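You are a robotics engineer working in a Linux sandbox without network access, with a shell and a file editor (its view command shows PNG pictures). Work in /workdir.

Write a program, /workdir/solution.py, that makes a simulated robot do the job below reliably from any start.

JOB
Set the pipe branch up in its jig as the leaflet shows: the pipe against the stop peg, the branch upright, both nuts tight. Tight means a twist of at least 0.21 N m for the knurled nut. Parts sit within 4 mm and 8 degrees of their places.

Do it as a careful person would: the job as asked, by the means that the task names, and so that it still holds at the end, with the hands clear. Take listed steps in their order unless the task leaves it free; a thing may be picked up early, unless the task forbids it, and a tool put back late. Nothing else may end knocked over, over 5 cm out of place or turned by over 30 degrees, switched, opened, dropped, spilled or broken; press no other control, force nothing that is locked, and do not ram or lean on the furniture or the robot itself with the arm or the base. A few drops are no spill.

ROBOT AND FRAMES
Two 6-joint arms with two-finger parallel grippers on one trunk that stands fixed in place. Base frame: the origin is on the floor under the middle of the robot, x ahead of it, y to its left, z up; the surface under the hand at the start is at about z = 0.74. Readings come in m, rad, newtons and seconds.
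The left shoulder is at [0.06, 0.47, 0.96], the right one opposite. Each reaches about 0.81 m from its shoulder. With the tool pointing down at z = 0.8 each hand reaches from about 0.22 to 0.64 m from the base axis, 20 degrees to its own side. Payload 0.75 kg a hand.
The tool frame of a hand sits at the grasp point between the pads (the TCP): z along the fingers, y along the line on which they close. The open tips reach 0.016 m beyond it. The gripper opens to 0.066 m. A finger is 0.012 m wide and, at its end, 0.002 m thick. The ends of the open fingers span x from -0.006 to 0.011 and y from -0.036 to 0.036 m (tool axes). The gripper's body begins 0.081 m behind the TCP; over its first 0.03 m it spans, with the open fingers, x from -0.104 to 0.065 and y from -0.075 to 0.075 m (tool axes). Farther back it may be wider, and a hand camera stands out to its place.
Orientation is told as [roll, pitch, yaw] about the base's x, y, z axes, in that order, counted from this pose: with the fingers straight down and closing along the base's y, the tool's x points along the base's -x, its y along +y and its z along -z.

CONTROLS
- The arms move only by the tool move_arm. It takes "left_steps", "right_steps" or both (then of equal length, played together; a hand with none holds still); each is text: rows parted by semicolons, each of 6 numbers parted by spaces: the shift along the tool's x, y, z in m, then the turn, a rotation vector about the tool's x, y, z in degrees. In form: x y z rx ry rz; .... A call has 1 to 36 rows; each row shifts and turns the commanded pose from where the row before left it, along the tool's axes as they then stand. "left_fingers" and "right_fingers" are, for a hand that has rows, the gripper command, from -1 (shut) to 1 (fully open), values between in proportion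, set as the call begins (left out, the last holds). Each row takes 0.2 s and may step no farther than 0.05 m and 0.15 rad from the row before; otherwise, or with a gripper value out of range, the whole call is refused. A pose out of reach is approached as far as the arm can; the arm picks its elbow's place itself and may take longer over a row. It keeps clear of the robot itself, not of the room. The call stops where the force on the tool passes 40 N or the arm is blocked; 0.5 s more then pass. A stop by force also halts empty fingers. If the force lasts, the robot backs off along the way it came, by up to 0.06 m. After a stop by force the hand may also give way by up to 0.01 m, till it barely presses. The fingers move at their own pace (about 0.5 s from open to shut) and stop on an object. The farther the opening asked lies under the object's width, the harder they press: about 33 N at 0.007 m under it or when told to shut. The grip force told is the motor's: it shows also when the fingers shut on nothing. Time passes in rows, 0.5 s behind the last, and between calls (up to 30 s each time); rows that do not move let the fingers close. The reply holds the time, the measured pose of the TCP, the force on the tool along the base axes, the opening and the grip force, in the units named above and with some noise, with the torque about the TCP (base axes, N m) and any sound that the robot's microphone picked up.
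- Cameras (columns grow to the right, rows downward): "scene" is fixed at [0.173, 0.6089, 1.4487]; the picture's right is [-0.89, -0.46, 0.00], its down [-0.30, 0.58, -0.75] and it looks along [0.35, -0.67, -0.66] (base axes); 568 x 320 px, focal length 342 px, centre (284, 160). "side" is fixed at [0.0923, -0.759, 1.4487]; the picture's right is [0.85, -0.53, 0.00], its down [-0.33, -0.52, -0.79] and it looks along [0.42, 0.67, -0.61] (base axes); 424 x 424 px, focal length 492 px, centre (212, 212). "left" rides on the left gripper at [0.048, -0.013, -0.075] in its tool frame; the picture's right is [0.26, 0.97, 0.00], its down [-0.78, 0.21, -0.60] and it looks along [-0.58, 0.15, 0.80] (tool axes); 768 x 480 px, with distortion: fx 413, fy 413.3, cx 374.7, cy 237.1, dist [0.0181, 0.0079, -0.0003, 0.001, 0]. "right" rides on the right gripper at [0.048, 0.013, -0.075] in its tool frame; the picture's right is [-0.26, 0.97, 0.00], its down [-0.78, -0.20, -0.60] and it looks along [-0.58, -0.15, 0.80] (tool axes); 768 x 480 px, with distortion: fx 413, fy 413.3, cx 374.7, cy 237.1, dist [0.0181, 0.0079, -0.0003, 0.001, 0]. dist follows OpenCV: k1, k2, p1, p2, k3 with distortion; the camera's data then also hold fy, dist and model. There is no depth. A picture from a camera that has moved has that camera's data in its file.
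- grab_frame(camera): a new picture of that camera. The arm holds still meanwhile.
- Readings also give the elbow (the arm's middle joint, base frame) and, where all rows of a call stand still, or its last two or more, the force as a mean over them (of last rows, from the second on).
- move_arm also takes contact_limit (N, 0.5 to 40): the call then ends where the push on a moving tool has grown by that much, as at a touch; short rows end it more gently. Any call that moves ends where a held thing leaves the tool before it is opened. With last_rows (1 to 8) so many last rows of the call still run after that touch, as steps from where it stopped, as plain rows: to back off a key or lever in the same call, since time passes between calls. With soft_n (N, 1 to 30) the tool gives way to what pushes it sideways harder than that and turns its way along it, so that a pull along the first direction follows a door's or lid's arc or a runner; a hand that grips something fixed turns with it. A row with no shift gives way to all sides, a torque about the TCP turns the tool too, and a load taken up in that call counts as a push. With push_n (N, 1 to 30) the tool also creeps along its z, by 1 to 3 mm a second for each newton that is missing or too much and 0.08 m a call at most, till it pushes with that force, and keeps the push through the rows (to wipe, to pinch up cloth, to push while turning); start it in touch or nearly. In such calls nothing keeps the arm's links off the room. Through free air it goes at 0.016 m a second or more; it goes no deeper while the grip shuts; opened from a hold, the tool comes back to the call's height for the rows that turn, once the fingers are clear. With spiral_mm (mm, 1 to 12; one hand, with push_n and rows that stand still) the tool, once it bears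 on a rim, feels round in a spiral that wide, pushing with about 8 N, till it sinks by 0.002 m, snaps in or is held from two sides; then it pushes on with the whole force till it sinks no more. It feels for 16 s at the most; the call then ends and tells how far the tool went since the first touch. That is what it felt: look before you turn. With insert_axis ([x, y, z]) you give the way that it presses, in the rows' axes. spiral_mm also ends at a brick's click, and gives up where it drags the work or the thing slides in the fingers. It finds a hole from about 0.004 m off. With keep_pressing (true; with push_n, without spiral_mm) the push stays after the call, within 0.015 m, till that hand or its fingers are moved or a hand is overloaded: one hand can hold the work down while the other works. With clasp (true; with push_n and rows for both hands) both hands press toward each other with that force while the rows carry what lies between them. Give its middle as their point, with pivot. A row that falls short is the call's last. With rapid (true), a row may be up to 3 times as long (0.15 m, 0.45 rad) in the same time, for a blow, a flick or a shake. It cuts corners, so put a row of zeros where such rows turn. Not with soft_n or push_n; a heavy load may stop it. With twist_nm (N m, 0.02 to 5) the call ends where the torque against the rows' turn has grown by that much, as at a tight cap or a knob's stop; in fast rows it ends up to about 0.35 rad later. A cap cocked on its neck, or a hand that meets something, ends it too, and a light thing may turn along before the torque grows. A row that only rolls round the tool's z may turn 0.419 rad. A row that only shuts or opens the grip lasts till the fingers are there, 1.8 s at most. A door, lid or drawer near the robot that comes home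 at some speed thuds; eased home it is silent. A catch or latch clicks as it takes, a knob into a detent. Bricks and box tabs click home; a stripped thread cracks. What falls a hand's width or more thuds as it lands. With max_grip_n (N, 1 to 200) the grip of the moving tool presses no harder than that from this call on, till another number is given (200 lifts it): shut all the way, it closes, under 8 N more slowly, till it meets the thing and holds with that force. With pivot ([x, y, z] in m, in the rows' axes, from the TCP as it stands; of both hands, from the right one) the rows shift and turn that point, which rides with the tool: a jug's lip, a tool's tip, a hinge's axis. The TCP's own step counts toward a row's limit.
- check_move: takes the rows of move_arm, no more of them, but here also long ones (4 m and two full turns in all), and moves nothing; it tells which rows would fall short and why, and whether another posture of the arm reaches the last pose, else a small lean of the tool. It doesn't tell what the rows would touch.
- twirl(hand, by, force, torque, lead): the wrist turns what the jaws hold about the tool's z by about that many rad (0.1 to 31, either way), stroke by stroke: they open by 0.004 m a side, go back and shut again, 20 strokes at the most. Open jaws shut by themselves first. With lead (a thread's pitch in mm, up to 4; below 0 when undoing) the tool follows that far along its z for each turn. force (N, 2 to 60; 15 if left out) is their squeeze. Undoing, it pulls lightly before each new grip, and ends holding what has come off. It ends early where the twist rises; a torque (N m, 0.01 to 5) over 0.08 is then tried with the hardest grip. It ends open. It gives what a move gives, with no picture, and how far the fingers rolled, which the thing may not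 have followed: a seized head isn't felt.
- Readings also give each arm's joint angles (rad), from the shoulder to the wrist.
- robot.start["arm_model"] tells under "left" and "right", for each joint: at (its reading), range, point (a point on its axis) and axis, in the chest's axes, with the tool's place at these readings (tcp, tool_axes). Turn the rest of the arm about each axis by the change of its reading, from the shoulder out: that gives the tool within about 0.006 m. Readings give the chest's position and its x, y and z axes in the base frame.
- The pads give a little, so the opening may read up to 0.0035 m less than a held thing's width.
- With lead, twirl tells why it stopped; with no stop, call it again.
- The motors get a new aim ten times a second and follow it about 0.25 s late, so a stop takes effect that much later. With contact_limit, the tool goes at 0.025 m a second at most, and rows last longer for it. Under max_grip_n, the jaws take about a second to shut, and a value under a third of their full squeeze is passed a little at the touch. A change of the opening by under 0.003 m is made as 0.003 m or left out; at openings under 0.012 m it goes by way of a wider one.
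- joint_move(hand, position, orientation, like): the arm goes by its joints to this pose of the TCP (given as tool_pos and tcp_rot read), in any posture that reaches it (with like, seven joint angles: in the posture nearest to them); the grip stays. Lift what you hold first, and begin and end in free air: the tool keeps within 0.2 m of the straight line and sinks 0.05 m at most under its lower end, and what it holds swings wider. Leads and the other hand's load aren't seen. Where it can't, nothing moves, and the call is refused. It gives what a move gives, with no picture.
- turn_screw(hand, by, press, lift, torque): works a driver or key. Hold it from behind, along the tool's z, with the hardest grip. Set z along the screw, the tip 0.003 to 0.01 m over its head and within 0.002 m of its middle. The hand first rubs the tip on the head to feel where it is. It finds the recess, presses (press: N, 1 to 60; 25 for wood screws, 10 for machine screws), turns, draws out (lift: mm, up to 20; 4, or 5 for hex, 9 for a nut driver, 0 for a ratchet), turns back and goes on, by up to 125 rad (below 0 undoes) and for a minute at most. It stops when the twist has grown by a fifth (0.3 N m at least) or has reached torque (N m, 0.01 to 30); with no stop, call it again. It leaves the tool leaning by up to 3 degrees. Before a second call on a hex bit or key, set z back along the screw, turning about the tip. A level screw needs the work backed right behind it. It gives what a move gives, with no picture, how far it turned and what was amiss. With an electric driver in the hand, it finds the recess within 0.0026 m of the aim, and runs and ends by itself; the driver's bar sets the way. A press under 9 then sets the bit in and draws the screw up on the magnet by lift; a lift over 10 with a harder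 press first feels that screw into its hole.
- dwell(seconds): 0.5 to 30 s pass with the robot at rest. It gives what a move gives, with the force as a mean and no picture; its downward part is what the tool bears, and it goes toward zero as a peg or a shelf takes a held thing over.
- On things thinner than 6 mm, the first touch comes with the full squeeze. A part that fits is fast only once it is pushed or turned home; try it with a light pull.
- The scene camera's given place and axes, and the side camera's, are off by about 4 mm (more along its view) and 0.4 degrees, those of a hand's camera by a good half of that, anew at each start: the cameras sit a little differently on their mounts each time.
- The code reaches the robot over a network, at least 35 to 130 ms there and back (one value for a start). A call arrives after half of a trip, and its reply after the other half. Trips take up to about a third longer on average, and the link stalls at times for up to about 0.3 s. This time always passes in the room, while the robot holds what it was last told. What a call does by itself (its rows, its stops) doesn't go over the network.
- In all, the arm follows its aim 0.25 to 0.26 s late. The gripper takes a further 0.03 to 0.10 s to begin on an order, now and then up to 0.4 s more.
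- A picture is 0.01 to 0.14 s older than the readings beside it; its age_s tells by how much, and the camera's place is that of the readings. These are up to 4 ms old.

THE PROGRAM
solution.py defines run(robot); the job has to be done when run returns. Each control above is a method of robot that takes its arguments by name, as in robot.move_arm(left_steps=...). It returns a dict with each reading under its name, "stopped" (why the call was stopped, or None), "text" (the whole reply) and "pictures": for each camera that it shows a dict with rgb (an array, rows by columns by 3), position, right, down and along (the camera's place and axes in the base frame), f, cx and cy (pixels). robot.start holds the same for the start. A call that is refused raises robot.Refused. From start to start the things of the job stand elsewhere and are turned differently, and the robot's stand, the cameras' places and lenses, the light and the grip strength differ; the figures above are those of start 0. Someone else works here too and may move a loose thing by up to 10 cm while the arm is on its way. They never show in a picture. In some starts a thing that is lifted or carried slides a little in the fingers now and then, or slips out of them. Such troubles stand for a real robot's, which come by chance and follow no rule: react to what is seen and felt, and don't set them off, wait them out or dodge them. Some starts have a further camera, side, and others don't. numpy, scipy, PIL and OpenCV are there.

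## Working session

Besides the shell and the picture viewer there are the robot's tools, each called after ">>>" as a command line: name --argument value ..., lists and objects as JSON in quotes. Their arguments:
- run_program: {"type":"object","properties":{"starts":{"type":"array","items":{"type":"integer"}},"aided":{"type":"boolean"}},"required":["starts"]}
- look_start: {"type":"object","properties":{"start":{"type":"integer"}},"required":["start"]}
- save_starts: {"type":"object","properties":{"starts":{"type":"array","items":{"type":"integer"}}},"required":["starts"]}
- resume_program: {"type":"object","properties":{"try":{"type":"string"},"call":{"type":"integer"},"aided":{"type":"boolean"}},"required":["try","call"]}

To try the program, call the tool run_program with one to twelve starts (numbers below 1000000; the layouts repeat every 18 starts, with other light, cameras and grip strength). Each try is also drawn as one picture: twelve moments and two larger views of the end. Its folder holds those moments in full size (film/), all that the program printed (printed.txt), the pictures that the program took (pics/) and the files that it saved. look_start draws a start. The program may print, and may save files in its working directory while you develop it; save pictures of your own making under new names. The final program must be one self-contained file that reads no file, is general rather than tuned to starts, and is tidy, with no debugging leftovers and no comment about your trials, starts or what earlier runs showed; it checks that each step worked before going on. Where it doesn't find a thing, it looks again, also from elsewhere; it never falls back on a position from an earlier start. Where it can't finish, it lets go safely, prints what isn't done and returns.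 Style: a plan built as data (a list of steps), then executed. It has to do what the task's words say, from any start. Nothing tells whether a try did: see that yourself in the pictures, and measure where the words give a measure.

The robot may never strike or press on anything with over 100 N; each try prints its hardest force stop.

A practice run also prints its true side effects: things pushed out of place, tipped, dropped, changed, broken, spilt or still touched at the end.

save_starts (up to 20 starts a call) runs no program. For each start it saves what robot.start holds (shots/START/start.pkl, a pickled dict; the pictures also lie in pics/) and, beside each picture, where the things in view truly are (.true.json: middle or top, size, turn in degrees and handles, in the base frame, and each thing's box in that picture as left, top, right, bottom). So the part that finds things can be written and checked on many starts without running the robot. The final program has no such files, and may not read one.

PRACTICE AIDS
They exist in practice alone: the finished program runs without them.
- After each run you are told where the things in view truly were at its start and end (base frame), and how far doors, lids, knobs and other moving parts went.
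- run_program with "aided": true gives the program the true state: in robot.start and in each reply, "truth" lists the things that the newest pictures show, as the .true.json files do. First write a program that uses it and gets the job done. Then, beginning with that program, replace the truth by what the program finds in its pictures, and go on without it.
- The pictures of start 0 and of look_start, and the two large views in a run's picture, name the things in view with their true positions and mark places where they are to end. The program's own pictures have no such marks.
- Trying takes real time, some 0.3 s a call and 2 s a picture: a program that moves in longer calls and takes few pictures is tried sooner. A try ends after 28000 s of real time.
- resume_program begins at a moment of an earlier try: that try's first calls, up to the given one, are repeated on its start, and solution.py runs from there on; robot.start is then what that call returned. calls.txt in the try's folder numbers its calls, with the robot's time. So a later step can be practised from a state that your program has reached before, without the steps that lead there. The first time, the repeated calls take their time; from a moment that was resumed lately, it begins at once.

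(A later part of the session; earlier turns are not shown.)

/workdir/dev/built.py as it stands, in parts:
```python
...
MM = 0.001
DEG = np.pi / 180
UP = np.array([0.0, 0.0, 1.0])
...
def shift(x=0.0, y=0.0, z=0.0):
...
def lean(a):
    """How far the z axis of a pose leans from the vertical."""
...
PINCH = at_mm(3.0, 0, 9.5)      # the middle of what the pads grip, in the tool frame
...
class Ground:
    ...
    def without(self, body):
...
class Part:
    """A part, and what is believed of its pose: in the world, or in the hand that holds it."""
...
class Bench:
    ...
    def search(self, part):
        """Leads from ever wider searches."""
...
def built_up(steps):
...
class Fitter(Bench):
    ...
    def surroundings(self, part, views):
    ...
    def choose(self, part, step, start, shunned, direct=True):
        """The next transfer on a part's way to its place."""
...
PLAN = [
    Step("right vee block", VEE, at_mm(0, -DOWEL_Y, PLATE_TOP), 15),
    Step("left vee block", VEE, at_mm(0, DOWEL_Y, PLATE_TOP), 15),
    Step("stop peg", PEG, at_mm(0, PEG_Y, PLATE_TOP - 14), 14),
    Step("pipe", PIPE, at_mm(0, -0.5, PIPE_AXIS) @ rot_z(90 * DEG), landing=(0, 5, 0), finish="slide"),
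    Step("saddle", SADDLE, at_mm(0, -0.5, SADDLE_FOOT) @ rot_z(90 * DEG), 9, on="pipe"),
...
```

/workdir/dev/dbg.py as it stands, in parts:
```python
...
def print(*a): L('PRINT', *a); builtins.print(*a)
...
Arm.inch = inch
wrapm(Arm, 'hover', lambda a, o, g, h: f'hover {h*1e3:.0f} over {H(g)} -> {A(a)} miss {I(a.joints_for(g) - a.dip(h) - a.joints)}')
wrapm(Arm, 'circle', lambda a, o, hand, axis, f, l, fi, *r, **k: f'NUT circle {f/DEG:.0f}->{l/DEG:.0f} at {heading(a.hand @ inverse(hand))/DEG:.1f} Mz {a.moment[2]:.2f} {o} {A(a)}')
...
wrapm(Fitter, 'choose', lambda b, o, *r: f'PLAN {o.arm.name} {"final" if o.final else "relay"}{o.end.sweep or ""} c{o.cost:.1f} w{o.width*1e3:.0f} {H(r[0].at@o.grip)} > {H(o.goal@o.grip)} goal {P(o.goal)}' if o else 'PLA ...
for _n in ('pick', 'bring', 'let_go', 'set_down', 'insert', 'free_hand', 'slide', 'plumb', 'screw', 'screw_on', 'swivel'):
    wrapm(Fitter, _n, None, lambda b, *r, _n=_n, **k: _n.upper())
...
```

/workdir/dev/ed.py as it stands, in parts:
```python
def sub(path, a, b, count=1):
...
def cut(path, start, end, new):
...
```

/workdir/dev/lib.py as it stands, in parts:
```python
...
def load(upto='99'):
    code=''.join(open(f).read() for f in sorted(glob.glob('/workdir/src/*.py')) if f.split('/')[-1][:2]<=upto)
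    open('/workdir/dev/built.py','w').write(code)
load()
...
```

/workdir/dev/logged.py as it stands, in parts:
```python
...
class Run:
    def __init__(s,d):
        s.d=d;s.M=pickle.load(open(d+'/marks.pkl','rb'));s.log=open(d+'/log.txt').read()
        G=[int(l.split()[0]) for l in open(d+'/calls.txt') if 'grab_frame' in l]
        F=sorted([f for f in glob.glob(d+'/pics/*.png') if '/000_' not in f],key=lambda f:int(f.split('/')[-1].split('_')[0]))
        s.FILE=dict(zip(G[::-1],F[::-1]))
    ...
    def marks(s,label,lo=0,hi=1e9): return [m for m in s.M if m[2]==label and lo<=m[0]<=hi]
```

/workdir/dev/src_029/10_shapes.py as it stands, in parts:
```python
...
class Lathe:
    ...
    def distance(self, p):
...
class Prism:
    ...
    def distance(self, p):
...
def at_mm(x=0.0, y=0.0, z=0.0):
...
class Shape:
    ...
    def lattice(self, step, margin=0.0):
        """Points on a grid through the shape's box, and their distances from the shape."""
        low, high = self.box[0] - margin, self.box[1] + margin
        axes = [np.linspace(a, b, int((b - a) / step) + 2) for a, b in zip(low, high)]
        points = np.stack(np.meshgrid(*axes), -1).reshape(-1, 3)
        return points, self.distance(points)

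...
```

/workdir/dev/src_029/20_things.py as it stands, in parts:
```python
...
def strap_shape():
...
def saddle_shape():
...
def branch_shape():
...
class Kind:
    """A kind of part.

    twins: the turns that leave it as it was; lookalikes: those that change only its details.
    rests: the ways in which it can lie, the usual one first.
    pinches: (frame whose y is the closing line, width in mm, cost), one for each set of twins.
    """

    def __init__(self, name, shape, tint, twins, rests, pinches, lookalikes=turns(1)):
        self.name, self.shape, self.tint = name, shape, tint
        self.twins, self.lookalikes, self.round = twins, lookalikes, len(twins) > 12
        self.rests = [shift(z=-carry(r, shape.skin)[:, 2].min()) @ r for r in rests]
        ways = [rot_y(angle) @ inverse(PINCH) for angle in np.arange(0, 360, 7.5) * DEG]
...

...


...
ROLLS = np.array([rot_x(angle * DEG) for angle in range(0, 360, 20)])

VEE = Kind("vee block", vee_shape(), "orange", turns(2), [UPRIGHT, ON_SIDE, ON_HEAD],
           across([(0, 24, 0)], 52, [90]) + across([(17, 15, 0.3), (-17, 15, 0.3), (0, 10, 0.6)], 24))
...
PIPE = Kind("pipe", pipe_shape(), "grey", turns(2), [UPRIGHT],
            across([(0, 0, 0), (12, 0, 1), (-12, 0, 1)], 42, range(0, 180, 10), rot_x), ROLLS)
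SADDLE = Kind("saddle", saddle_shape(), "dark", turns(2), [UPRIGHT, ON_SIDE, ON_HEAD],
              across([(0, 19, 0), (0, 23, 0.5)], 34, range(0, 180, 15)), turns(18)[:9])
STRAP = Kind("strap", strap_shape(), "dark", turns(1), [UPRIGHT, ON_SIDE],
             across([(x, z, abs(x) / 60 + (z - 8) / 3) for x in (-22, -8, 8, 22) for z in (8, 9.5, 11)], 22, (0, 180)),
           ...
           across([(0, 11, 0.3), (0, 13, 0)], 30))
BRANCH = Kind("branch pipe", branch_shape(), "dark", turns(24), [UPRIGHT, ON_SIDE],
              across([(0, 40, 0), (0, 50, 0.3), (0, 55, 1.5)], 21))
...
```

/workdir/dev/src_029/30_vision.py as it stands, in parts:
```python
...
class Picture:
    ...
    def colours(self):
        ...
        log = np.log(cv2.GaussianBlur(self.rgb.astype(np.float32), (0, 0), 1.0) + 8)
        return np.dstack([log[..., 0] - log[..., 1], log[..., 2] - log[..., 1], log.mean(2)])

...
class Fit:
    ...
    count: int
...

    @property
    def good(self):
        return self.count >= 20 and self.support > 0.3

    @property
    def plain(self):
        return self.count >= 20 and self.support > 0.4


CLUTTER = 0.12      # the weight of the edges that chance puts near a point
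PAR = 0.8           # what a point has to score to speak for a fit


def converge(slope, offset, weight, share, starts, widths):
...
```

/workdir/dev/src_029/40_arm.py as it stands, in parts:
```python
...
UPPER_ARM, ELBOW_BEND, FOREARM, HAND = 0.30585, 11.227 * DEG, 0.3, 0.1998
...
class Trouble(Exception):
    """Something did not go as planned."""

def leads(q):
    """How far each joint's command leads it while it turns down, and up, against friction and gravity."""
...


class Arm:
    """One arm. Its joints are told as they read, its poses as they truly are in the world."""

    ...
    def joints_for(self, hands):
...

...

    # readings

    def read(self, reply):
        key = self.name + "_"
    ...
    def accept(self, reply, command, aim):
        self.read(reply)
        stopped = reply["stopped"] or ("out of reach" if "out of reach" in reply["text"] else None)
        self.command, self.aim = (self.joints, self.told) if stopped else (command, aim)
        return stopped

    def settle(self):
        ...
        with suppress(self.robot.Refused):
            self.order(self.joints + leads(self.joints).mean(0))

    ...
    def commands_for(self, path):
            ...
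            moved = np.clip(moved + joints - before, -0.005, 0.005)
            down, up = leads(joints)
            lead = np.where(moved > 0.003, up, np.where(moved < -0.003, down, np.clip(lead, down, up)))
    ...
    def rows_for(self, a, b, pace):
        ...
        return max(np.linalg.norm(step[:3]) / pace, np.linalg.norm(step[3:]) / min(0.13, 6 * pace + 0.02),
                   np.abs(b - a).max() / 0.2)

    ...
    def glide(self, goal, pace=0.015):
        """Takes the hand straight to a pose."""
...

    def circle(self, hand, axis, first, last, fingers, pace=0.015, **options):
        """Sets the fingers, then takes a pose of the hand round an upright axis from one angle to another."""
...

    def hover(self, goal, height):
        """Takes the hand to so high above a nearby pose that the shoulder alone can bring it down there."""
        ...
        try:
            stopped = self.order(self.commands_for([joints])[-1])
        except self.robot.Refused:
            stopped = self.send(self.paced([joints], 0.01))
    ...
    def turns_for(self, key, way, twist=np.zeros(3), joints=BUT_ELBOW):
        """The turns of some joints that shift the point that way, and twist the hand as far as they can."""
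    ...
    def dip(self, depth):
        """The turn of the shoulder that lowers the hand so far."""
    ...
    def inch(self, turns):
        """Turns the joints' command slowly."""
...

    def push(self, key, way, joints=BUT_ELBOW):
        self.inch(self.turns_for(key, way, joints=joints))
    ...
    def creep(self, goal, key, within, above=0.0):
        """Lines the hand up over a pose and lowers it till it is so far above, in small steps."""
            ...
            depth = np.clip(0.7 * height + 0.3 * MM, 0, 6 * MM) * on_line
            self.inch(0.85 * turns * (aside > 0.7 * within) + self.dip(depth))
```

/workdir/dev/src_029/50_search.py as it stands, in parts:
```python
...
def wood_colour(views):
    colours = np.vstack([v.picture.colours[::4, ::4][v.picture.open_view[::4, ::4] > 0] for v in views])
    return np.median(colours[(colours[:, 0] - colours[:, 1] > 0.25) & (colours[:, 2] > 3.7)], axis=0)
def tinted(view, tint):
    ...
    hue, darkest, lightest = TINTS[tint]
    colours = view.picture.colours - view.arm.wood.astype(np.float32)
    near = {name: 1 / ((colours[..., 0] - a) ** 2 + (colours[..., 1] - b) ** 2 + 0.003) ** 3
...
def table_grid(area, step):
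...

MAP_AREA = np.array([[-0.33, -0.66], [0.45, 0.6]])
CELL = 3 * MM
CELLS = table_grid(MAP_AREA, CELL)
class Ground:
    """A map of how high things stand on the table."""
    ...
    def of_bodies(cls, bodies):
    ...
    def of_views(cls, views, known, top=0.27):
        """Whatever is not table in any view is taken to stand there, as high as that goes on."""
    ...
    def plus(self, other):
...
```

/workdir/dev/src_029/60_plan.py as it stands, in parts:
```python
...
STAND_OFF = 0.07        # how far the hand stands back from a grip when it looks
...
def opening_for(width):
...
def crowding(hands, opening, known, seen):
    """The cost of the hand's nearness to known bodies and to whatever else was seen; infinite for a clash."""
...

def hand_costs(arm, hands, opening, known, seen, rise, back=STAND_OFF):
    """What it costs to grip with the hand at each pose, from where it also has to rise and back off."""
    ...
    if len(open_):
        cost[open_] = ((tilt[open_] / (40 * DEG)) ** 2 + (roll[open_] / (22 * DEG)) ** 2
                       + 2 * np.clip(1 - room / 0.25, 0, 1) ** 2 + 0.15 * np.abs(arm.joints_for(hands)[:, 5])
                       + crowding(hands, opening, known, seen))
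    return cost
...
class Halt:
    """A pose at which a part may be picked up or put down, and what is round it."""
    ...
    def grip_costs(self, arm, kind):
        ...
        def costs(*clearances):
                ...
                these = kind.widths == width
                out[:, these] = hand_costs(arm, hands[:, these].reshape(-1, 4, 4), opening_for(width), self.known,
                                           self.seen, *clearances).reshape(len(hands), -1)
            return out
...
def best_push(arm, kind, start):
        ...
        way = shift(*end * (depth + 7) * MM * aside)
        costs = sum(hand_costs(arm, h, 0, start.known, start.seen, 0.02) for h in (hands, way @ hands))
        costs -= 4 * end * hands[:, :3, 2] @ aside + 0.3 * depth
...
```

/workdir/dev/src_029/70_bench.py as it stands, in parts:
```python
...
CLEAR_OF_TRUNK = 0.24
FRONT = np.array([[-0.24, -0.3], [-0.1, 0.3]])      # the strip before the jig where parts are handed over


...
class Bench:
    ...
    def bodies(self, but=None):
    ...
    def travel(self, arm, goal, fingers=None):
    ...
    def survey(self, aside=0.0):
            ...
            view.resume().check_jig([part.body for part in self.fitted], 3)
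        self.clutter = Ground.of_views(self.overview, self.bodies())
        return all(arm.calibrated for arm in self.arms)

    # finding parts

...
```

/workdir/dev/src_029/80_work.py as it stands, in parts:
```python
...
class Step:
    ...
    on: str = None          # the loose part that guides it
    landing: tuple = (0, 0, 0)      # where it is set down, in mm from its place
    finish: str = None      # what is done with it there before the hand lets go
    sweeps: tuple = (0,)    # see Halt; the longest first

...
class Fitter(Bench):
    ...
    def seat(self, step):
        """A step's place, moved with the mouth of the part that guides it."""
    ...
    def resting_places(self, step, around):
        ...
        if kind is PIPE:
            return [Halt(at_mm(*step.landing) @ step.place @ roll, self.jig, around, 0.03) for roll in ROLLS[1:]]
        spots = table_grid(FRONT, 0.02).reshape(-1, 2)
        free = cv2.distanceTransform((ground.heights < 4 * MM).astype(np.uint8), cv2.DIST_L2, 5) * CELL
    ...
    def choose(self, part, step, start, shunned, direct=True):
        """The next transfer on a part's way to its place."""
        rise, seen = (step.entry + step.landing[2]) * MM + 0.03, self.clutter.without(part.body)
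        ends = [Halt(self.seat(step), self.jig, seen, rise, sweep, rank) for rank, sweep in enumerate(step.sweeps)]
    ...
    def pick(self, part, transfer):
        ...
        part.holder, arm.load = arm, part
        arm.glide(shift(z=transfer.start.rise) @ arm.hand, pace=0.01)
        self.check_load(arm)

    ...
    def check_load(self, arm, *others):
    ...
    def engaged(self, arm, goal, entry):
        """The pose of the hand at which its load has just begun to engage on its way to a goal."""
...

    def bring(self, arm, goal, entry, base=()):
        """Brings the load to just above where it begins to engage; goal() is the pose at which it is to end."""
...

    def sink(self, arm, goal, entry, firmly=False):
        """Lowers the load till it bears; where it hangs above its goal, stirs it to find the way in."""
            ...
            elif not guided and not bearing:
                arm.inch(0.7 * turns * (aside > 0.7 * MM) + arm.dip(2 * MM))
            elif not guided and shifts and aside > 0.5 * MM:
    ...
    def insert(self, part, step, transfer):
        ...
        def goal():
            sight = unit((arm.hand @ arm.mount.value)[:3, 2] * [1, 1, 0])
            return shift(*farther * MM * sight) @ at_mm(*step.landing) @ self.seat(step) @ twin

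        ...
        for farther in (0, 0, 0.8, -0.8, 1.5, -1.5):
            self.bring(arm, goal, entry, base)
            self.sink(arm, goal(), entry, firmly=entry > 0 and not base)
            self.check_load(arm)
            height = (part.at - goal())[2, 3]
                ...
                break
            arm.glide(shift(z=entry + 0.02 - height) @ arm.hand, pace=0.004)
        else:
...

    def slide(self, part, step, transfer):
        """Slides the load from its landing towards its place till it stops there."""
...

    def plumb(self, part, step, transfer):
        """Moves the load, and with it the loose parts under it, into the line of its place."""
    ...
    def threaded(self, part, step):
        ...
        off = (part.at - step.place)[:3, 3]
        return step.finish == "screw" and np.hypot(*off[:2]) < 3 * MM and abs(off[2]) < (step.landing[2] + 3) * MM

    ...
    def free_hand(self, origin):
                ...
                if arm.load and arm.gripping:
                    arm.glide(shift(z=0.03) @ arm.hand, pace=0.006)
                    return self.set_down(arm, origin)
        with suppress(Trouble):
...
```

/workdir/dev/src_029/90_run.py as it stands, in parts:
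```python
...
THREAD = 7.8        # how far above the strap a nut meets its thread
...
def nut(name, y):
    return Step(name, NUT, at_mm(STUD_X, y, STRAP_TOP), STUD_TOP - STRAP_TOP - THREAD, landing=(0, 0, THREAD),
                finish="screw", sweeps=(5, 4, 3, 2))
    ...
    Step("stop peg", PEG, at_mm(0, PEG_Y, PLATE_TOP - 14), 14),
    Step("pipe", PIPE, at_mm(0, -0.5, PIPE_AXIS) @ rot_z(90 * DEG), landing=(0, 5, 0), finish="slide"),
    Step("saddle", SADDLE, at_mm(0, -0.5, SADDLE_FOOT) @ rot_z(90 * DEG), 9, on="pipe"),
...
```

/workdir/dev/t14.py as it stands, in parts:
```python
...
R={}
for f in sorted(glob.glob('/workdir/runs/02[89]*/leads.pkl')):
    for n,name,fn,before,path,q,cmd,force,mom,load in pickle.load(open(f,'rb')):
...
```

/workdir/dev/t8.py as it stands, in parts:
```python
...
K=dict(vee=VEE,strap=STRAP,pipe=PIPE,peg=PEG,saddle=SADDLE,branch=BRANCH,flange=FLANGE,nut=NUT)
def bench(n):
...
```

```bash
cd /workdir; cat > /tmp/e1.py <<'E'
import sys; sys.path.insert(0,'/workdir/dev')
from ed import sub,cut
# memory
sub('src/10_shapes.py',"        return points, self.distance(points)","        return points, np.concatenate([self.distance(p) for p in np.array_split(points, len(points) // 20000 + 1)])")
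sub('src/30_vision.py',"log[..., 2] - log[..., 1], log.mean(2)])","log[..., 2] - log[..., 1], log.mean(2)]).astype(np.float16)")
sub('src/50_search.py',"v.picture.open_view[::4, ::4] > 0] for v in views])","v.picture.open_view[::4, ::4] > 0] for v in views], dtype=np.float32)")
sub('src/50_search.py',"view.arm.wood.astype(np.float32)","view.arm.wood")
# arm
cut('src/40_arm.py',"def leads(q):","class Arm:",'''def burdens(q, mass):
    """Measures of how hard the arm's weight and a load of so many kg pull on the shoulder and on the elbow."""
    _, shoulder, elbow, forearm, wrist, _ = np.moveaxis(q, -1, 0)
    slope = shoulder + elbow
    upper, fore = UPPER_ARM * np.sin(shoulder + ELBOW_BEND), FOREARM * np.sin(slope)
    hand = HAND * (np.cos(wrist) * np.sin(slope) + np.sin(wrist) * np.cos(forearm) * np.cos(slope))
    return upper + 0.56 * fore + 0.19 * hand + 0.69 * mass * (upper + fore + hand), mass * (fore + hand)


def reserve(q, mass):
    """By how much more the shoulder's command may lead it in a lift before its motor has no more to give."""
    return 0.063 - 0.092 * burdens(q, mass)[0]


''')
sub('src/40_arm.py','''    # readings

''','''    @property
    def mass(self):
        return self.load.kind.mass if self.load else 0.0

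    def leads(self, q):
        """How far each joint's command leads it while it turns down, and up, against friction and gravity."""
        shoulder, elbow = burdens(q, self.mass)
        return 1e-3 * np.array([[-3, -13 - 92 * shoulder, -14.5 - 27 * elbow, -3.5, -5, -3.5],
                                [3, 7 - 31 * shoulder, 0.5 - 27 * elbow, 4, 4, 4.5]])

    # readings

''')
sub('src/40_arm.py',"self.joints + leads(self.joints).mean(0)","self.joints + self.leads(self.joints).mean(0)")
sub('src/40_arm.py',"down, up = leads(joints)","down, up = self.leads(joints)")
sub('src/40_arm.py','''        stopped = reply["stopped"] or ("out of reach" if "out of reach" in reply["text"] else None)
''','''        stopped = reply["stopped"]
        if not stopped and ("out of reach" in reply["text"] or (self.told - aim)[2, 3] > 0.03):
            stopped = "it does not get where it is told to"
''')
sub('src/40_arm.py',"                   np.abs(b - a).max() / 0.2)","                   np.abs(b - a).max() / 0.2, (a - b)[1] / max(2 * reserve(a - self.leads(a)[0], self.mass), 0.006))")
sub('src/40_arm.py','''    def circle(self''','''    def lift(self, height, pace=0.01):
        goal = shift(z=height) @ self.hand
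        for _ in range(3):
            self.glide(goal, pace)
            if (goal - self.hand)[2, 3] < 0.35 * height:
                return
        raise Trouble(f"the {self.name} arm cannot lift its load")

    def circle(self''')
cut('src/40_arm.py',"    def hover(self","        try:\n            stopped = self.order",'''    def hover(self, goal, height, aside=np.zeros(3)):
        """Takes the hand so far above and aside of a nearby pose that it can get there without the elbow."""
        joints = self.joints_for(goal) - self.dip(height) + self.turns_for(PINCH[:3, 3], aside)
''')
sub('src/40_arm.py','''    def push(self, key''','''    def lower(self, depth, turns):
        """Dips the hand while other joints turn, first taking up what the shoulder's friction would swallow."""
        idle = (self.joints + self.leads(self.joints)[1] - self.command)[1] - 0.008
        self.inch(turns + self.dip(depth) + np.eye(6)[1] * max(idle, 0) * (depth > 0))

    def push(self, key''')
sub('src/40_arm.py',"self.inch(0.85 * turns * (aside > 0.7 * within) + self.dip(depth))","self.lower(depth, 0.85 * turns * (aside > 0.7 * within))")
# masses
s=open('/workdir/src/20_things.py').read()
for name,m in (('"orange"',0.31),('"red"',0.085),('"grey"',0.52),('saddle_shape(), "dark"',0.1),('strap_shape(), "dark"',0.14),('"brass"',0.06),('branch_shape(), "dark"',0.07),('"light"',0.2)):
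    assert s.count(name+', turns')==1,name
    s=s.replace(name+', turns',name+f', {m}, turns')
s=s.replace('"""A kind of part.\n','"""A kind of part, with its mass in kg.\n').replace("shape, tint, twins, rests","shape, tint, mass, twins, rests").replace("self.name, self.shape, self.tint = name, shape, tint","self.name, self.shape, self.tint, self.mass = name, shape, tint, mass")
open('/workdir/src/20_things.py','w').write(s)
# planner
sub('src/60_plan.py',"def hand_costs(arm, hands, opening, known, seen, rise, back=STAND_OFF):","def hand_costs(arm, hands, opening, mass, known, seen, rise, back=STAND_OFF):")
sub('src/60_plan.py','''        cost[open_] = ((tilt[open_] / (40 * DEG)) ** 2 + (roll[open_] / (22 * DEG)) ** 2
                       + 2 * np.clip(1 - room / 0.25, 0, 1) ** 2 + 0.15 * np.abs(arm.joints_for(hands)[:, 5])
                       + crowding(hands, opening, known, seen))''','''        joints = arm.joints_for(hands)
        cost[open_] = ((tilt[open_] / (40 * DEG)) ** 2 + (roll[open_] / (22 * DEG)) ** 2
                       + 2 * np.clip(1 - room / 0.25, 0, 1) ** 2 + 0.15 * np.abs(joints[:, 5])
                       + 400 * np.maximum(0.016 - reserve(joints, mass), 0) + crowding(hands, opening, known, seen))''')
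sub('src/60_plan.py','''opening_for(width), self.known,
                                           self.seen, *clearances)''','''opening_for(width), kind.mass,
                                           self.known, self.seen, *clearances)''')
sub('src/60_plan.py',"hand_costs(arm, h, 0, start.known","hand_costs(arm, h, 0, 0, start.known")
# shelf
sub('src/50_search.py',"MAP_AREA = np.array([[-0.33, -0.66]","MAP_AREA = np.array([[-0.36, -0.66]")
sub('src/70_bench.py','''FRONT = np.array([[-0.24, -0.3], [-0.1, 0.3]])      # the strip before the jig where parts are handed over
''','''SHELF_FRONT, SHELF_TOP = 0.175, 0.115       # the robot's own shelf, ahead of its middle and above the table
FRONT = np.array([[0.29, -0.35], [0.42, 0.35]])     # the strip, in the base frame, where parts are handed over
''')
sub('src/70_bench.py','''        self.clutter = Ground.of_views(self.overview, self.bodies())
''','''        self.clutter = Ground.of_views(self.overview, self.bodies())
        shelf = Ground(SHELF_TOP * (CELLS[..., 0] < self.base.value[0, 3] + SHELF_FRONT))
        self.jig = Ground.of_bodies(self.bodies()).plus(shelf)
''')
# work
W='src/80_work.py'
sub(W,'''    landing: tuple = (0, 0, 0)      # where it is set down, in mm from its place
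    finish: str = None      # what is done with it there before the hand lets go
''','''    proud: float = 0        # how far above its place it lands, in mm
    aside: tuple = (0, 0, 0)        # from where it is brought up against a stop before it is lowered, in mm
    finish: str = None      # what is done with it once it has landed, before the hand lets go
''')
sub(W,"            return [Halt(at_mm(*step.landing) @ step.place @ roll, self.jig, around, 0.03) for roll in ROLLS[1:]]\n        spots = table_grid(FRONT, 0.02).reshape(-1, 2)",
"            clear_of_stop = at_mm(*2 * np.array(step.aside)) @ step.place\n            return [Halt(clear_of_stop @ roll, self.jig, around, 0.03) for roll in ROLLS[1:]]\n        spots = table_grid(FRONT + self.base.value[:2, 3], 0.02).reshape(-1, 2)")
sub(W,"(step.entry + step.landing[2]) * MM","(step.entry + step.proud) * MM")
sub(W,"        arm.glide(shift(z=transfer.start.rise) @ arm.hand, pace=0.01)\n","        arm.lift(transfer.start.rise)\n")
cut(W,"    def bring(self","    def sink(self",'''    def bring(self, arm, goal, entry, base=(), aside=np.zeros(3)):
        """Brings the load to just above where it begins to engage; goal() is the pose at which it is to end."""
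        above = shift(*aside + 0.03 * UP) @ self.engaged(arm, goal(), entry)
        if np.hypot(*(above @ PINCH - arm.hand @ PINCH)[:2, 3]) < 0.02 and arm.load.kind is PIPE:
            arm.glide(above, pace=0.008)
        else:
            self.travel(arm, above)
        self.check_load(arm, *base)
        arm.hover(self.engaged(arm, goal(), entry), 12 * MM, aside)
        self.check_load(arm, *base)
        arm.creep(self.engaged(arm, goal(), entry), arm.load.guess.value[:3, 3], (0.6 if entry else 1.0) * MM, 3.5 * MM)

''')
sub(W,"arm.inch(0.7 * turns * (aside > 0.7 * MM) + arm.dip(2 * MM))","arm.lower(2 * MM, 0.7 * turns * (aside > 0.7 * MM))")
sub(W,"@ at_mm(*step.landing) @ self.seat(step) @ twin","@ at_mm(z=step.proud) @ self.seat(step) @ twin")
sub(W,'''            self.bring(arm, goal, entry, base)
            self.sink(arm, goal(), entry, firmly=entry > 0 and not base)
''','''            self.bring(arm, goal, entry, base, np.array(step.aside) * MM)
            with suppress(Trouble):
                self.sink(arm, goal(), entry, firmly=entry > 0 and not base)
''')
sub(W,"arm.glide(shift(z=entry + 0.02 - height) @ arm.hand, pace=0.004)","arm.lift(max(entry + 0.02 - height, 0.01), pace=0.004)")
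cut(W,"    def slide(self","    def plumb(self","")
sub(W,"(step.landing[2] + 3) * MM","(step.proud + 3) * MM")
sub(W,"arm.glide(shift(z=0.03) @ arm.hand, pace=0.006)\n                    return self.set_down","arm.lift(0.03, pace=0.006)\n                    return self.set_down")
sub('src/90_run.py',"landing=(0, 0, THREAD),","proud=THREAD,")
sub('src/90_run.py','landing=(0, 5, 0), finish="slide")','aside=(0, 5, 0))')
sub('dev/dbg.py',"'slide', ","")
sub('dev/dbg.py',"lambda a, o, g, h: f'hover","lambda a, o, g, h, *r: f'hover")
E
python /tmp/e1.py; grep -n "landing" src/*; cd dev; export OMP_NUM_THREADS=1; python t17.py 11 2>&1 | head -8; rm -f /tmp/bench*.pkl; (python t8.py 0 1 2 3 4 5 6 7 8 > /tmp/a.txt &  python t8.py 9 10 11 12 13 14 15 16 17 > /tmp/b.txt; wait); cat /tmp/a.txt /tmp/b.txt
```

```text
src/80_work.py:18:    entry: float = 0        # from how far above its landing it is guided, in mm
start (85, 87)
log (105, 119)
views 12 (216, 216)
calib (257, 345)
ground (242, 345)
right vee block (262, 345) 0.6
left vee block (264, 345) 0.6
stop peg (261, 345) 0.4
0 []  vee 5/1  vee 13  peg 5  pipe 5  saddle 0  strap 0/0  strap 3  nut 5/5  nut 2  branch 2  flange 3
1 []  vee 1/3  vee 11  peg 5  pipe 7  saddle 0  strap 11/1  strap 14  nut 1/1  nut 3  branch 2  flange 8
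2 []  vee 2/3  vee 9  peg 5  pipe 8  saddle 1  strap 3/7  strap 8  nut 6/6  nut 2  branch 1  flange 3
3 []  vee 2/5  vee 15  peg 6  pipe 8  saddle 3  strap 2/8  strap 8  nut 6/6  nut 2  branch 1  flange 2
4 []  vee 8/4  vee 12  peg 5  pipe 11  saddle 0  strap (r0.656 rel-85 push37 tilt33 c-8)(r0.667 rel-57 push37 tilt39 c-7)12/(r0.666 rel57 push37 tilt39 c-7)4  strap (r0.656 rel-85 push37 tilt33 c-8)(r0.667 rel-57 push37 tilt39 c-7)11  nut 5/5  nut 1  branch 2  flange 1
5 []  vee 3/6  vee 1  peg 4  pipe 11  saddle 1  strap 4/6  strap 7  nut 5/6  nut 1  branch 1  flange 1
6 []  vee 2/2  vee 10  peg 6  pipe 9  saddle 9  strap 11/8  strap 11  nut 1/7  nut 2  branch 1  flange 2
7 ['branch pipe']  vee 0/7  vee 16  peg 5  pipe 8  saddle 2  strap 1/1  strap 8  nut 0/5  nut 2  branch NONE  flange 7
8 []  vee 6/2  vee 13  peg 5  pipe 12  saddle 1  strap 2/(r0.710 rel75 push27 tilt45 c-3)(r0.717 rel55 push37 tilt42 c-2)6  strap (r0.710 rel75 push27 tilt45 c-3)(r0.717 rel55 push37 tilt42 c-2)14  nut 1/7  nut 2  branch 1  flange 3
9 []  vee 5/3  vee 14  peg 6  pipe 8  saddle 1  strap 2/8  strap 9  nut 2/6  nut 2  branch 1  flange 3
10 []  vee 2/2  vee 6  peg 5  pipe 11  saddle 1  strap (r0.625 rel84 push37 tilt27 c-10)11/10  strap (r0.625 rel84 push37 tilt27 c-10)12  nut 1/6  nut 2  branch 2  flange 2
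11 []  vee 2/4  vee 11  peg 5  pipe 10  saddle 1  strap 2/2  strap 8  nut 4/6  nut 2  branch 1  flange 2
12 []  vee 1/3  vee 9  peg 5  pipe 29  saddle 3  strap 1/0  strap 6  nut 3/5  nut 1  branch 1  flange 1
13 []  vee 2/3  vee 7  peg 6  pipe 9  saddle 3  strap 1/1  strap 8  nut 1/5  nut 2  branch 1  flange 3
14 []  vee 2/0  vee 11  peg 6  pipe 5  saddle 1  strap 0/1  strap 9  nut 5/5  nut 2  branch 3  flange 0
15 []  vee 0/2  vee 5  peg 5  pipe 21  saddle 0  strap 0/1  strap 7  nut 0/3  nut 3  branch 2  flange 5
16 []  vee 1/2  vee 8  peg 7  pipe 5  saddle 6  strap 0/1  strap 3  nut 5/5  nut 2  branch 1  flange 3
17 []  vee 2/3  vee 7  peg 3  pipe 11  saddle 0  strap 2/2  strap 6  nut 3/3  nut 0  branch 0  flange 0
```

```bash
cd /workdir; cat > dev/t18.py <<'E'
"""t18.py kind layouts… : the chain of transfers on the true layouts"""
from t8 import *
def shelf(b): return Ground(SHELF_TOP * (CELLS[..., 0] < b.base.value[0, 3] + SHELF_FRONT))
def HH(arm,a,kind): return 't%.0f r%.0f s%.0f'%(180-lean(a)/DEG,np.arcsin(a[2,1])/DEG,76-1e3*reserve(arm.joints_for(a),kind.mass))
def chain(b,p,step):
    txt=''
    for _ in range(5):
        start=b.surroundings(p,[]);t=b.choose(p,step,start,[])
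        if not t: return 99,txt+' NONE'
        if not txt: cost=t.cost
        txt+=' [%s c%.0f w%.0f %s > %s%s]'%(t.arm.name[0],t.cost,t.width*1e3,HH(t.arm,p.at@t.grip,p.kind),HH(t.arm,t.goal@t.grip,p.kind),'' if t.final else ' L%.0f'%(lean(t.goal)/DEG))
        if t.final: return cost,txt
        p.guess.value=t.goal
    return 99,txt+' LOOP'
if __name__=='__main__':
  keep=Ground.of_views
  for n in map(int,sys.argv[2:]):
    Ground.of_views=keep
    b,P=bench(n);Ground.of_views=lambda *a,**k:Ground.of_bodies([]);b.jig=b.jig.plus(shelf(b))
    for step in PLAN:
        c=[(k,at) for k,at in P if K[k] is step.kind];o=[]
        for k,at in c:
            p=Part(step.kind,b.belief);p.guess.value=at
            o.append((*(chain(b,p,step) if k in sys.argv[1].split(',') else (0,'')),at))
        for x in o:
            if x[1]: print(n,step.name,x[1],flush=True)
        at=min(o,key=lambda x:x[0])[2];P=[x for x in P if x[1] is not at]
        b.clutter=b.clutter.without((step.kind.shape,at))
        p.guess.value=step.place;b.parts[step.name]=p;b.fitted.append(p);b.jig=b.jig.plus(built_up([step]))
E
cd dev;export OMP_NUM_THREADS=1; (python t18.py vee,pipe 0 1 3 4 7 8 > /tmp/a.txt &  python t18.py vee,pipe 9 11 12 15 17 > /tmp/b.txt; wait); cat /tmp/a.txt /tmp/b.txt
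```

```text
0 right vee block  [r c5 w24 t23 r0 s66 > t22 r0 s58]
0 right vee block  [r c1 w52 t8 r0 s62 > t8 r0 s59]
0 left vee block  [r c13 w24 t23 r0 s66 > t22 r0 s60 L0] [l c2 w52 t22 r0 s59 > t22 r0 s64]
0 pipe  [r c5 w42 t20 r2 s60 > t15 r0 s71]
1 right vee block  [r c1 w24 t15 r0 s59 > t15 r0 s60]
1 right vee block  [r c3 w24 t8 r0 s64 > t8 r0 s62]
1 left vee block  [r c11 w24 t15 r0 s63 > t15 r0 s59 L0] [l c4 w24 t30 r0 s58 > t30 r0 s66]
1 pipe  [r c7 w42 t23 r10 s59 > t25 r10 s73]
3 right vee block  [r c2 w24 t15 r0 s49 > t15 r0 s63]
3 right vee block  [r c5 w24 t30 r0 s67 > t30 r0 s61]
3 left vee block  [r c15 w24 t15 r0 s69 > t15 r0 s61 L0] [l c3 w24 t8 r0 s55 > t8 r0 s66]
3 pipe  [r c8 w42 t24 r10 s57 > t25 r10 s76]
4 right vee block  [r c8 w52 t30 r0 s69 > t30 r0 s66]
4 right vee block  [r c4 w24 t15 r0 s59 > t15 r0 s66]
4 left vee block  [r c12 w52 t38 r0 s68 > t38 r0 s56 L0] [l c1 w24 t15 r0 s60 > t15 r0 s61]
4 pipe  [r c11 w42 t31 r11 s54 > t31 r10 s79]
7 right vee block  [r c0 w52 t0 r0 s58 > t0 r0 s60]
7 right vee block  [r c7 w52 t23 r0 s60 > t22 r0 s58]
7 left vee block  [r c16 w52 t15 r0 s62 > t15 r0 s62 L0] [l c3 w24 t15 r0 s59 > t15 r0 s65]
7 pipe  [r c8 w42 t19 r8 s57 > t15 r0 s70]
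8 right vee block  [r c6 w52 t22 r0 s68 > t22 r0 s64]
8 right vee block  [r c2 w24 t15 r0 s56 > t15 r0 s63]
8 left vee block  [r c13 w52 t22 r0 s68 > t22 r0 s60 L0] [l c3 w24 t30 r0 s61 > t30 r0 s62]
8 pipe  [r c12 w42 t18 r11 s65 > t18 r10 s77]
9 right vee block  [r c5 w24 t30 r0 s66 > t30 r0 s62]
9 right vee block  [r c3 w52 t15 r0 s46 > t15 r0 s65]
9 left vee block  [r c14 w24 t30 r0 s66 > t30 r0 s60 L0] [l c5 w52 t22 r0 s63 > t22 r0 s65]
9 pipe  [r c8 w42 t24 r10 s57 > t25 r10 s77]
11 right vee block  [r c2 w52 t15 r0 s58 > t15 r0 s65]
11 right vee block  [r c4 w24 t22 r0 s65 > t22 r0 s62]
11 left vee block  [r c11 w24 t15 r0 s67 > t15 r0 s58 L0] [l c3 w24 t15 r0 s57 > t15 r0 s64]
11 pipe  [r c10 w42 t7 r-3 s57 > t21 r20 s77]
12 right vee block  [r c1 w24 t8 r0 s51 > t8 r0 s61]
12 right vee block  [r c3 w24 t22 r0 s65 > t22 r0 s59]
12 left vee block  [r c9 w24 t22 r0 s65 > t22 r0 s58 L0] [l c1 w24 t15 r0 s60 > t15 r0 s61]
12 pipe  [r c29 w42 t18 r-17 s65 > t31 r30 s75 L20] [r c13 w42 t22 r-0 s74 > t30 r20 s71]
15 right vee block  [r c0 w52 t0 r0 s59 > t0 r0 s57]
15 right vee block  [r c2 w52 t15 r0 s63 > t15 r0 s56]
15 left vee block  [r c5 w24 t30 r0 s61 > t30 r0 s65]
15 pipe  [r c21 w42 t24 r-19 s47 > t33 r30 s64 L40] [r c9 w42 t18 r-10 s70 > t33 r30 s64]
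17 right vee block  [r c2 w24 t15 r0 s55 > t15 r0 s63]
17 right vee block  [r c3 w24 t8 r0 s61 > t8 r0 s64]
17 left vee block  [r c7 w24 t8 r0 s61 > t8 r0 s60 L0] [l c1 w52 t15 r0 s59 > t15 r0 s60]
17 pipe  [r c11 w42 t18 r10 s62 > t18 r10 s77]
```

```bash
cd /workdir; cat > dev/t19.py <<'E'
"""collects the logged inspections: /workdir/dev/inspects.pkl = [(run, k, kind, lead, found, [(file, opening)], truthline)]"""
from logged import *
C=[]
for d in sorted(glob.glob('/workdir/runs/02[89]*')):
    if not os.path.exists(d+'/marks.pkl'): continue
    r=Run(d);k=0
    for l in r.log.splitlines():
        m=re.search(r'STEP (\d+)',l)
        if m: k=int(m[1])
        m=re.search(r'^ *(\d+) +\S+ +inspect (.*?) \[ *(\S+) +(\S+) +(\S+?) *\] h(\S+) l(\S+)',l)
        if m: first=int(m[1]);kind=m[2];lead=[float(x) for x in m.groups()[2:]]
        m=re.search(r'^ *(\d+) .*inspected (\w+)',l)
        if m:
            ms=r.marks(kind,first+1,int(m[1]))
            if ms: C.append((d,k,kind,lead,m[2]=='True',ms[-1][7]@ms[-1][6],[(r.FILE[n],[x for x in ms if x[0]==n][-1][1],[x for x in ms if x[0]==n][-1][7:10]) for n in sorted({x[0] for x in ms})],l))
pickle.dump(C,open('/workdir/dev/inspects.pkl','wb'))
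from collections import Counter
print(Counter((c[2],c[4]) for c in C))
for c in C:
    if not c[4] or c[3][4]>5 and c[2]!='pipe': print(c[0][-11:],c[2],c[3],c[4],re.sub(' +',' ',c[7].split('truth')[-1])[:90])
E
cd dev; python t19.py
```

```text
Counter({('strap', True): 73, ('nut', True): 60, ('vee block', True): 58, ('saddle', True): 35, ('stop peg', True): 31, ('pipe', True): 31, ('strap', False): 21, ('branch pipe', True): 13, ('flange', True): 13, ('stop peg', False): 11, ('vee block', False): 6, ('nut', False): 4, ('saddle', False): 1})
/028_start0 saddle [-78.9, -56.9, -0.9, 97.9, 0.4] False  branch saddle [-86. 30. 15.] err [ 7.1 -87. -0.6] yaw -79.0 tilt 0
/028_start0 strap [-224.9, 445.2, 0.0, 178.9, 0.0] False  knurled nut [-82. 332. 8.] err [-149.6 148.3 -3.1] yaw 98.0 tilt 0
028_start12 stop peg [-2.2, -126.2, 6.5, -0.1, 2.2] False  stop peg [ -8. -118. 40.] err [ 6.2 -2.7 -2.5] yaw 87.0 tilt 30
028_start12 stop peg [-4.1, -122.8, 0.0, 0.0, 0.0] False  stop peg [ -8. -118. 40.] err [ 5.2 -2.8 -9. ] yaw 87.0 tilt 30
028_start12 stop peg [-3.9, -118.2, 62.0, 0.0, 180.0] False  stop peg [ -8. -118. 40.] err [ 7.8 4.4 -9. ] yaw 87.0 tilt 30
028_start12 stop peg [53.6, -485.9, 8.0, -0.3, 90.0] False  scrap tray [ 10. -540. 14.] err [43.5 33.4 -5.7] yaw -90.0 tilt 0
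028_start12 stop peg [49.7, -548.5, 8.0, -178.5, 90.0] False  scrap tray [ 10. -540. 14.] err [41.5 32.5 -6. ] yaw -90.0 tilt 0
028_start12 stop peg [43.6, -488.2, 62.0, 0.0, 180.0] False  scrap tray [ 10. -540. 14.] err [29.5 56.2 17. ] yaw -90.0 tilt 0
028_start12 stop peg [51.6, -502.0, 8.0, 2.9, 90.0] False  scrap tray [ 10. -540. 14.] err [ 41.5 -22.2 -5.9] yaw -90.0 tilt 0
028_start12 stop peg [53.4, -478.9, 8.0, 0.3, 90.0] False  scrap tray [ 10. -540. 14.] err [42.2 33.7 -6. ] yaw -90.0 tilt 0
028_start12 stop peg [53.2, -542.1, 8.0, -170.6, 90.0] False  scrap tray [ 10. -540. 14.] err [43.7 37.5 -5.7] yaw -90.0 tilt 0
/028_start4 vee block [-198.1, -60.1, -0.4, 59.8, 0.1] False  vee block [-270. -36. 17.] err [ 72. -24. -0.4] yaw -32.0 tilt 0
/028_start8 nut [-31.7, 373.5, 37.7, 0.1, 1.1] False  knurled nut [-29. 372. 8.] err [-18. -5.6 37.7] yaw 46.0 tilt 0
029_start19 vee block [30.0, -188.6, -0.6, 2.7, 0.3] False  vee block [ 87. -198. 17.] err [-41.1 0.3 -0.6] yaw -87.0 tilt 0
029_start21 nut [-180.4, -21.0, 33.6, -30.0, 0.3] False  knurled nut [-176. -29. 8.] err [-11.3 6.4 32.1] yaw 102.0 tilt 0
029_start21 nut [-186.7, 202.6, 38.7, -0.6, 0.7] False  knurled nut [-187. 202. 8.] err [-8. 10.9 38.8] yaw 145.0 tilt 0
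029_start23 vee block [-116.0, -4.0, -0.3, -95.9, 0.2] False  vee block [-201. -18. 17.] err [85. 14. -0.3] yaw -1.0 tilt 0
029_start23 strap [-212.5, 477.0, 0.0, 90.5, 0.0] False  pipe flange [-49. 343. 9.] err [-157.4 132.7 -5. ] yaw 149.0 tilt 0
029_start23 strap [-271.4, 441.2, 0.0, -4.2, 0.0] False  pipe flange [-49. 343. 9.] err [-235.6 99.5 -4.1] yaw 149.0 tilt 0
029_start23 strap [290.3, 13.4, 0.0, 89.9, 0.0] False  leaflet [310. 14. 133.] err [ -19.7 -0.6 -128.1] yaw -79.0 tilt 0
029_start23 strap [29.3, -353.3, 10.9, 118.7, 90.0] False  clamp strap [ 34. -351. 5.] err [-1.7 -0.3 5.9] yaw 27.0 tilt 0
029_start23 strap [38.3, -374.0, 10.9, 116.3, 90.0] False  clamp strap [ 34. -351. 5.] err [-1.8 -1.6 6.5] yaw 27.0 tilt 0
029_start23 strap [-238.6, 440.0, 10.9, -1.0, 90.0] False  pipe flange [-49. 343. 9.] err [-191.4 87.7 1.8] yaw 149.0 tilt 0
029_start23 strap [29.5, -353.9, 10.9, 119.5, 90.0] False  clamp strap [ 34. -351. 5.] err [ 0.1 -2.2 4.8] yaw 27.0 tilt 0
029_start23 strap [37.5, -373.6, 10.9, 118.8, 90.0] False  clamp strap [ 34. -351. 5.] err [-0.4 -1.4 5.9] yaw 27.0 tilt 0
029_start24 nut [-162.4, 43.2, 120.2, 1.1, 1.2] False  pipe flange [-123. 88. 9.] err [-39.4 -44.6 119.3] yaw 82.0 tilt 0
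029_start24 nut [-234.0, 31.7, 16.1, 0.0, 180.0] True  knurled nut [-233. 32. 8.] err [-0.7 -0.6 0.2] yaw 129.0 tilt 180
029_start24 nut [-233.7, 31.4, 16.2, 67.0, 179.9] True  knurled nut [-233. 32. 8.] err [-0.7 -0.5 0.4] yaw 129.0 tilt 180
029_start24 nut [-233.7, 31.5, 16.4, 82.8, 179.8] True  knurled nut [-233. 32. 8.] err [-0.7 -0.6 0.4] yaw 129.0 tilt 180
029_start24 nut [-233.7, 31.4, 16.5, 108.0, 179.6] True  knurled nut [-233. 32. 8.] err [-0.7 -0.5 0.5] yaw 129.0 tilt 180
029_start24 nut [-233.7, 31.5, 16.6, 98.4, 179.6] True  knurled nut [-233. 32. 8.] err [-0.9 -0.7 0.7] yaw 129.0 tilt 180
029_start24 nut [-233.9, 31.3, 16.8, 94.1, 179.5] True  knurled nut [-233. 32. 8.] err [-0.6 -0.6 0.7] yaw 129.0 tilt 180
029_start24 nut [-233.7, 31.5, 16.8, 96.3, 179.4] True  knurled nut [-233. 32. 8.] err [-0.7 -0.7 0.7] yaw 129.0 tilt 180
029_start24 nut [-233.7, 31.4, 16.8, 96.5, 179.4] True  knurled nut [-233. 32. 8.] err [-0.7 -0.5 0.9] yaw 129.0 tilt 180
029_start24 nut [-233.8, 31.5, 17.0, 91.9, 179.3] True  knurled nut [-233. 32. 8.] err [-0.7 -0.8 1. ] yaw 129.0 tilt 180
029_start24 nut [-233.8, 31.2, 17.1, 94.9, 179.3] True  knurled nut [-233. 32. 8.] err [-0.7 -0.4 1. ] yaw 129.0 tilt 180
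029_start24 nut [-233.8, 31.6, 17.0, 94.3, 179.2] True  knurled nut [-233. 32. 8.] err [-0.7 -0.7 0.9] yaw 129.0 tilt 180
029_start24 nut [-233.8, 31.4, 17.0, 98.8, 179.2] True  knurled nut [-233. 32. 8.] err [-0.7 -0.6 0.9] yaw 129.0 tilt 180
029_start24 nut [-233.8, 31.4, 16.9, 101.5, 179.2] True  knurled nut [-233. 32. 8.] err [-0.6 -0.5 0.7] yaw 129.0 tilt 180
029_start28 vee block [-139.3, -60.1, -0.4, -150.1, 0.1] False  vee block [-165. 14. 17.] err [ 25.8 -74. -0.4] yaw -59.0 tilt 0
029_start28 strap [-213.7, 478.3, 0.0, 90.2, 0.0] False  square tube leg [ -6. 500. 55.] err [-213.7 -27.7 -50.2] yaw -90.0 tilt 0
029_start28 strap [-220.1, 53.0, 91.6, -179.4, 9.9] False  clamp strap [-219. 56. 5.] err [-12.7 -26.6 89.1] yaw -145.0 tilt 180
029_start28 strap [-222.2, 53.8, 10.9, 128.3, 90.0] False  clamp strap [-219. 56. 5.] err [-0.4 0.5 5.6] yaw -145.0 tilt 180
029_start28 strap [-221.8, 54.1, 10.9, 128.9, 90.0] False  clamp strap [-219. 56. 5.] err [-0.4 0.6 5.8] yaw -145.0 tilt 180
029_start32 vee block [-125.6, -146.4, 37.7, -131.9, 0.5] False  vee block [-126. -146. 17.] err [-13.4 -11.4 37.7] yaw 138.0 tilt 0
029_start32 vee block [-125.5, -147.0, 38.5, 47.5, 0.7] False  vee block [-124. -145. 17.] err [-10.3 -15.3 38.5] yaw 136.0 tilt 0
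029_start32 stop peg [-162.2, 99.4, 39.2, -29.9, 0.5] False  stop peg [-163. 99. 31.] err [ 0.7 0.6 39.1] yaw -42.0 tilt 0
029_start32 stop peg [-160.7, 103.0, 61.9, 0.0, 180.0] False  stop peg [-163. 99. 31.] err [ 0.6 2.7 -0.3] yaw -42.0 tilt 0
029_start32 strap [13.0, -232.7, 36.9, -57.0, 0.2] False  clamp strap [ 11. -236. 5.] err [ -8. -15.2 35.4] yaw -147.0 tilt 0
029_start32 strap [143.6, -317.0, 10.9, 149.9, 90.0] False  clamp strap [ 148. -312. 5.] err [2.9 6.8 5.9] yaw -120.0 tilt 0
029_start32 strap [148.8, -309.0, 10.9, -32.2, 90.0] False  clamp strap [ 148. -312. 5.] err [2.7 6.8 6.6] yaw -120.0 tilt 0
029_start32 strap [149.1, -309.4, 10.9, -31.1, 90.0] False  clamp strap [ 148. -312. 5.] err [2.9 6.4 5.6] yaw -120.0 tilt 0
029_start32 strap [90.3, 102.2, 26.9, -106.8, 90.0] False  short branch pipe [154. 138. 30.] err [-68.3 -34.4 -3.1] yaw -18.0 tilt 0
029_start32 strap [80.1, 104.2, 26.9, 76.6, 90.0] False  short branch pipe [154. 138. 30.] err [-69.2 -35. -3.1] yaw -18.0 tilt 0
029_start32 strap [8.0, -239.2, 10.9, 122.7, 90.0] False  clamp strap [ 11. -236. 5.] err [-1.7 -0.5 6.1] yaw -147.0 tilt 0
029_start32 strap [140.0, -314.6, 10.9, 149.3, 90.0] False  clamp strap [ 148. -312. 5.] err [3. 6.2 5.4] yaw -120.0 tilt 0
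029_start32 strap [-233.8, 443.2, 10.9, -0.6, 90.0] True  square tube leg [ -6. 500. 55.] err [-199.5 -29.7 -43.9] yaw -90.0 tilt 0
029_start32 strap [-213.5, 571.3, 10.9, 92.3, 90.0] True  square tube leg [ -6. 500. 55.] err [-193.2 73.4 -44.3] yaw -90.0 tilt 0
029_start32 strap [-201.6, 572.7, 10.4, -89.9, 88.7] True  square tube leg [ -6. 500. 55.] err [-192.1 74.4 -44.7] yaw -90.0 tilt 0
029_start32 strap [-200.9, 574.6, 10.1, 90.4, 88.5] True  square tube leg [ -6. 500. 55.] err [-191.8 75.1 -45.1] yaw -90.0 tilt 0
029_start32 strap [-200.7, 575.2, 9.8, 90.5, 88.5] True  square tube leg [ -6. 500. 55.] err [-191.6 76.7 -45.2] yaw -90.0 tilt 0
029_start32 strap [-200.6, 576.4, 9.6, 90.7, 88.5] True  square tube leg [ -6. 500. 55.] err [-191.2 78.7 -45.6] yaw -90.0 tilt 0
029_start32 strap [-200.9, 578.3, 9.3, 91.1, 88.5] True  square tube leg [ -6. 500. 55.] err [-191.4 81.7 -45.9] yaw -90.0 tilt 0
029_start32 strap [-201.0, 581.8, 9.0, 91.3, 88.4] True  square tube leg [ -6. 500. 55.] err [-191.3 84.2 -45.8] yaw -90.0 tilt 0
029_start32 strap [-200.8, 583.5, 9.1, -88.7, 88.4] True  square tube leg [ -6. 500. 55.] err [-191.1 84.4 -45.9] yaw -90.0 tilt 0
029_start32 strap [-200.7, 584.1, 8.9, 91.6, 88.5] True  square tube leg [ -6. 500. 55.] err [-190.8 84.9 -46.2] yaw -90.0 tilt 0
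029_start32 strap [-200.2, 584.6, 8.6, 91.8, 88.5] True  square tube leg [ -6. 500. 55.] err [-190.6 84.9 -46.4] yaw -90.0 tilt 0
029_start32 strap [-200.2, 584.7, 8.3, 92.1, 88.6] True  square tube leg [ -6. 500. 55.] err [-190.7 85.2 -46.6] yaw -90.0 tilt 0
029_start32 strap [-200.4, 584.6, 8.3, 92.2, 88.5] True  square tube leg [ -6. 500. 55.] err [-190.6 85.7 -46.7] yaw -90.0 tilt 0
```

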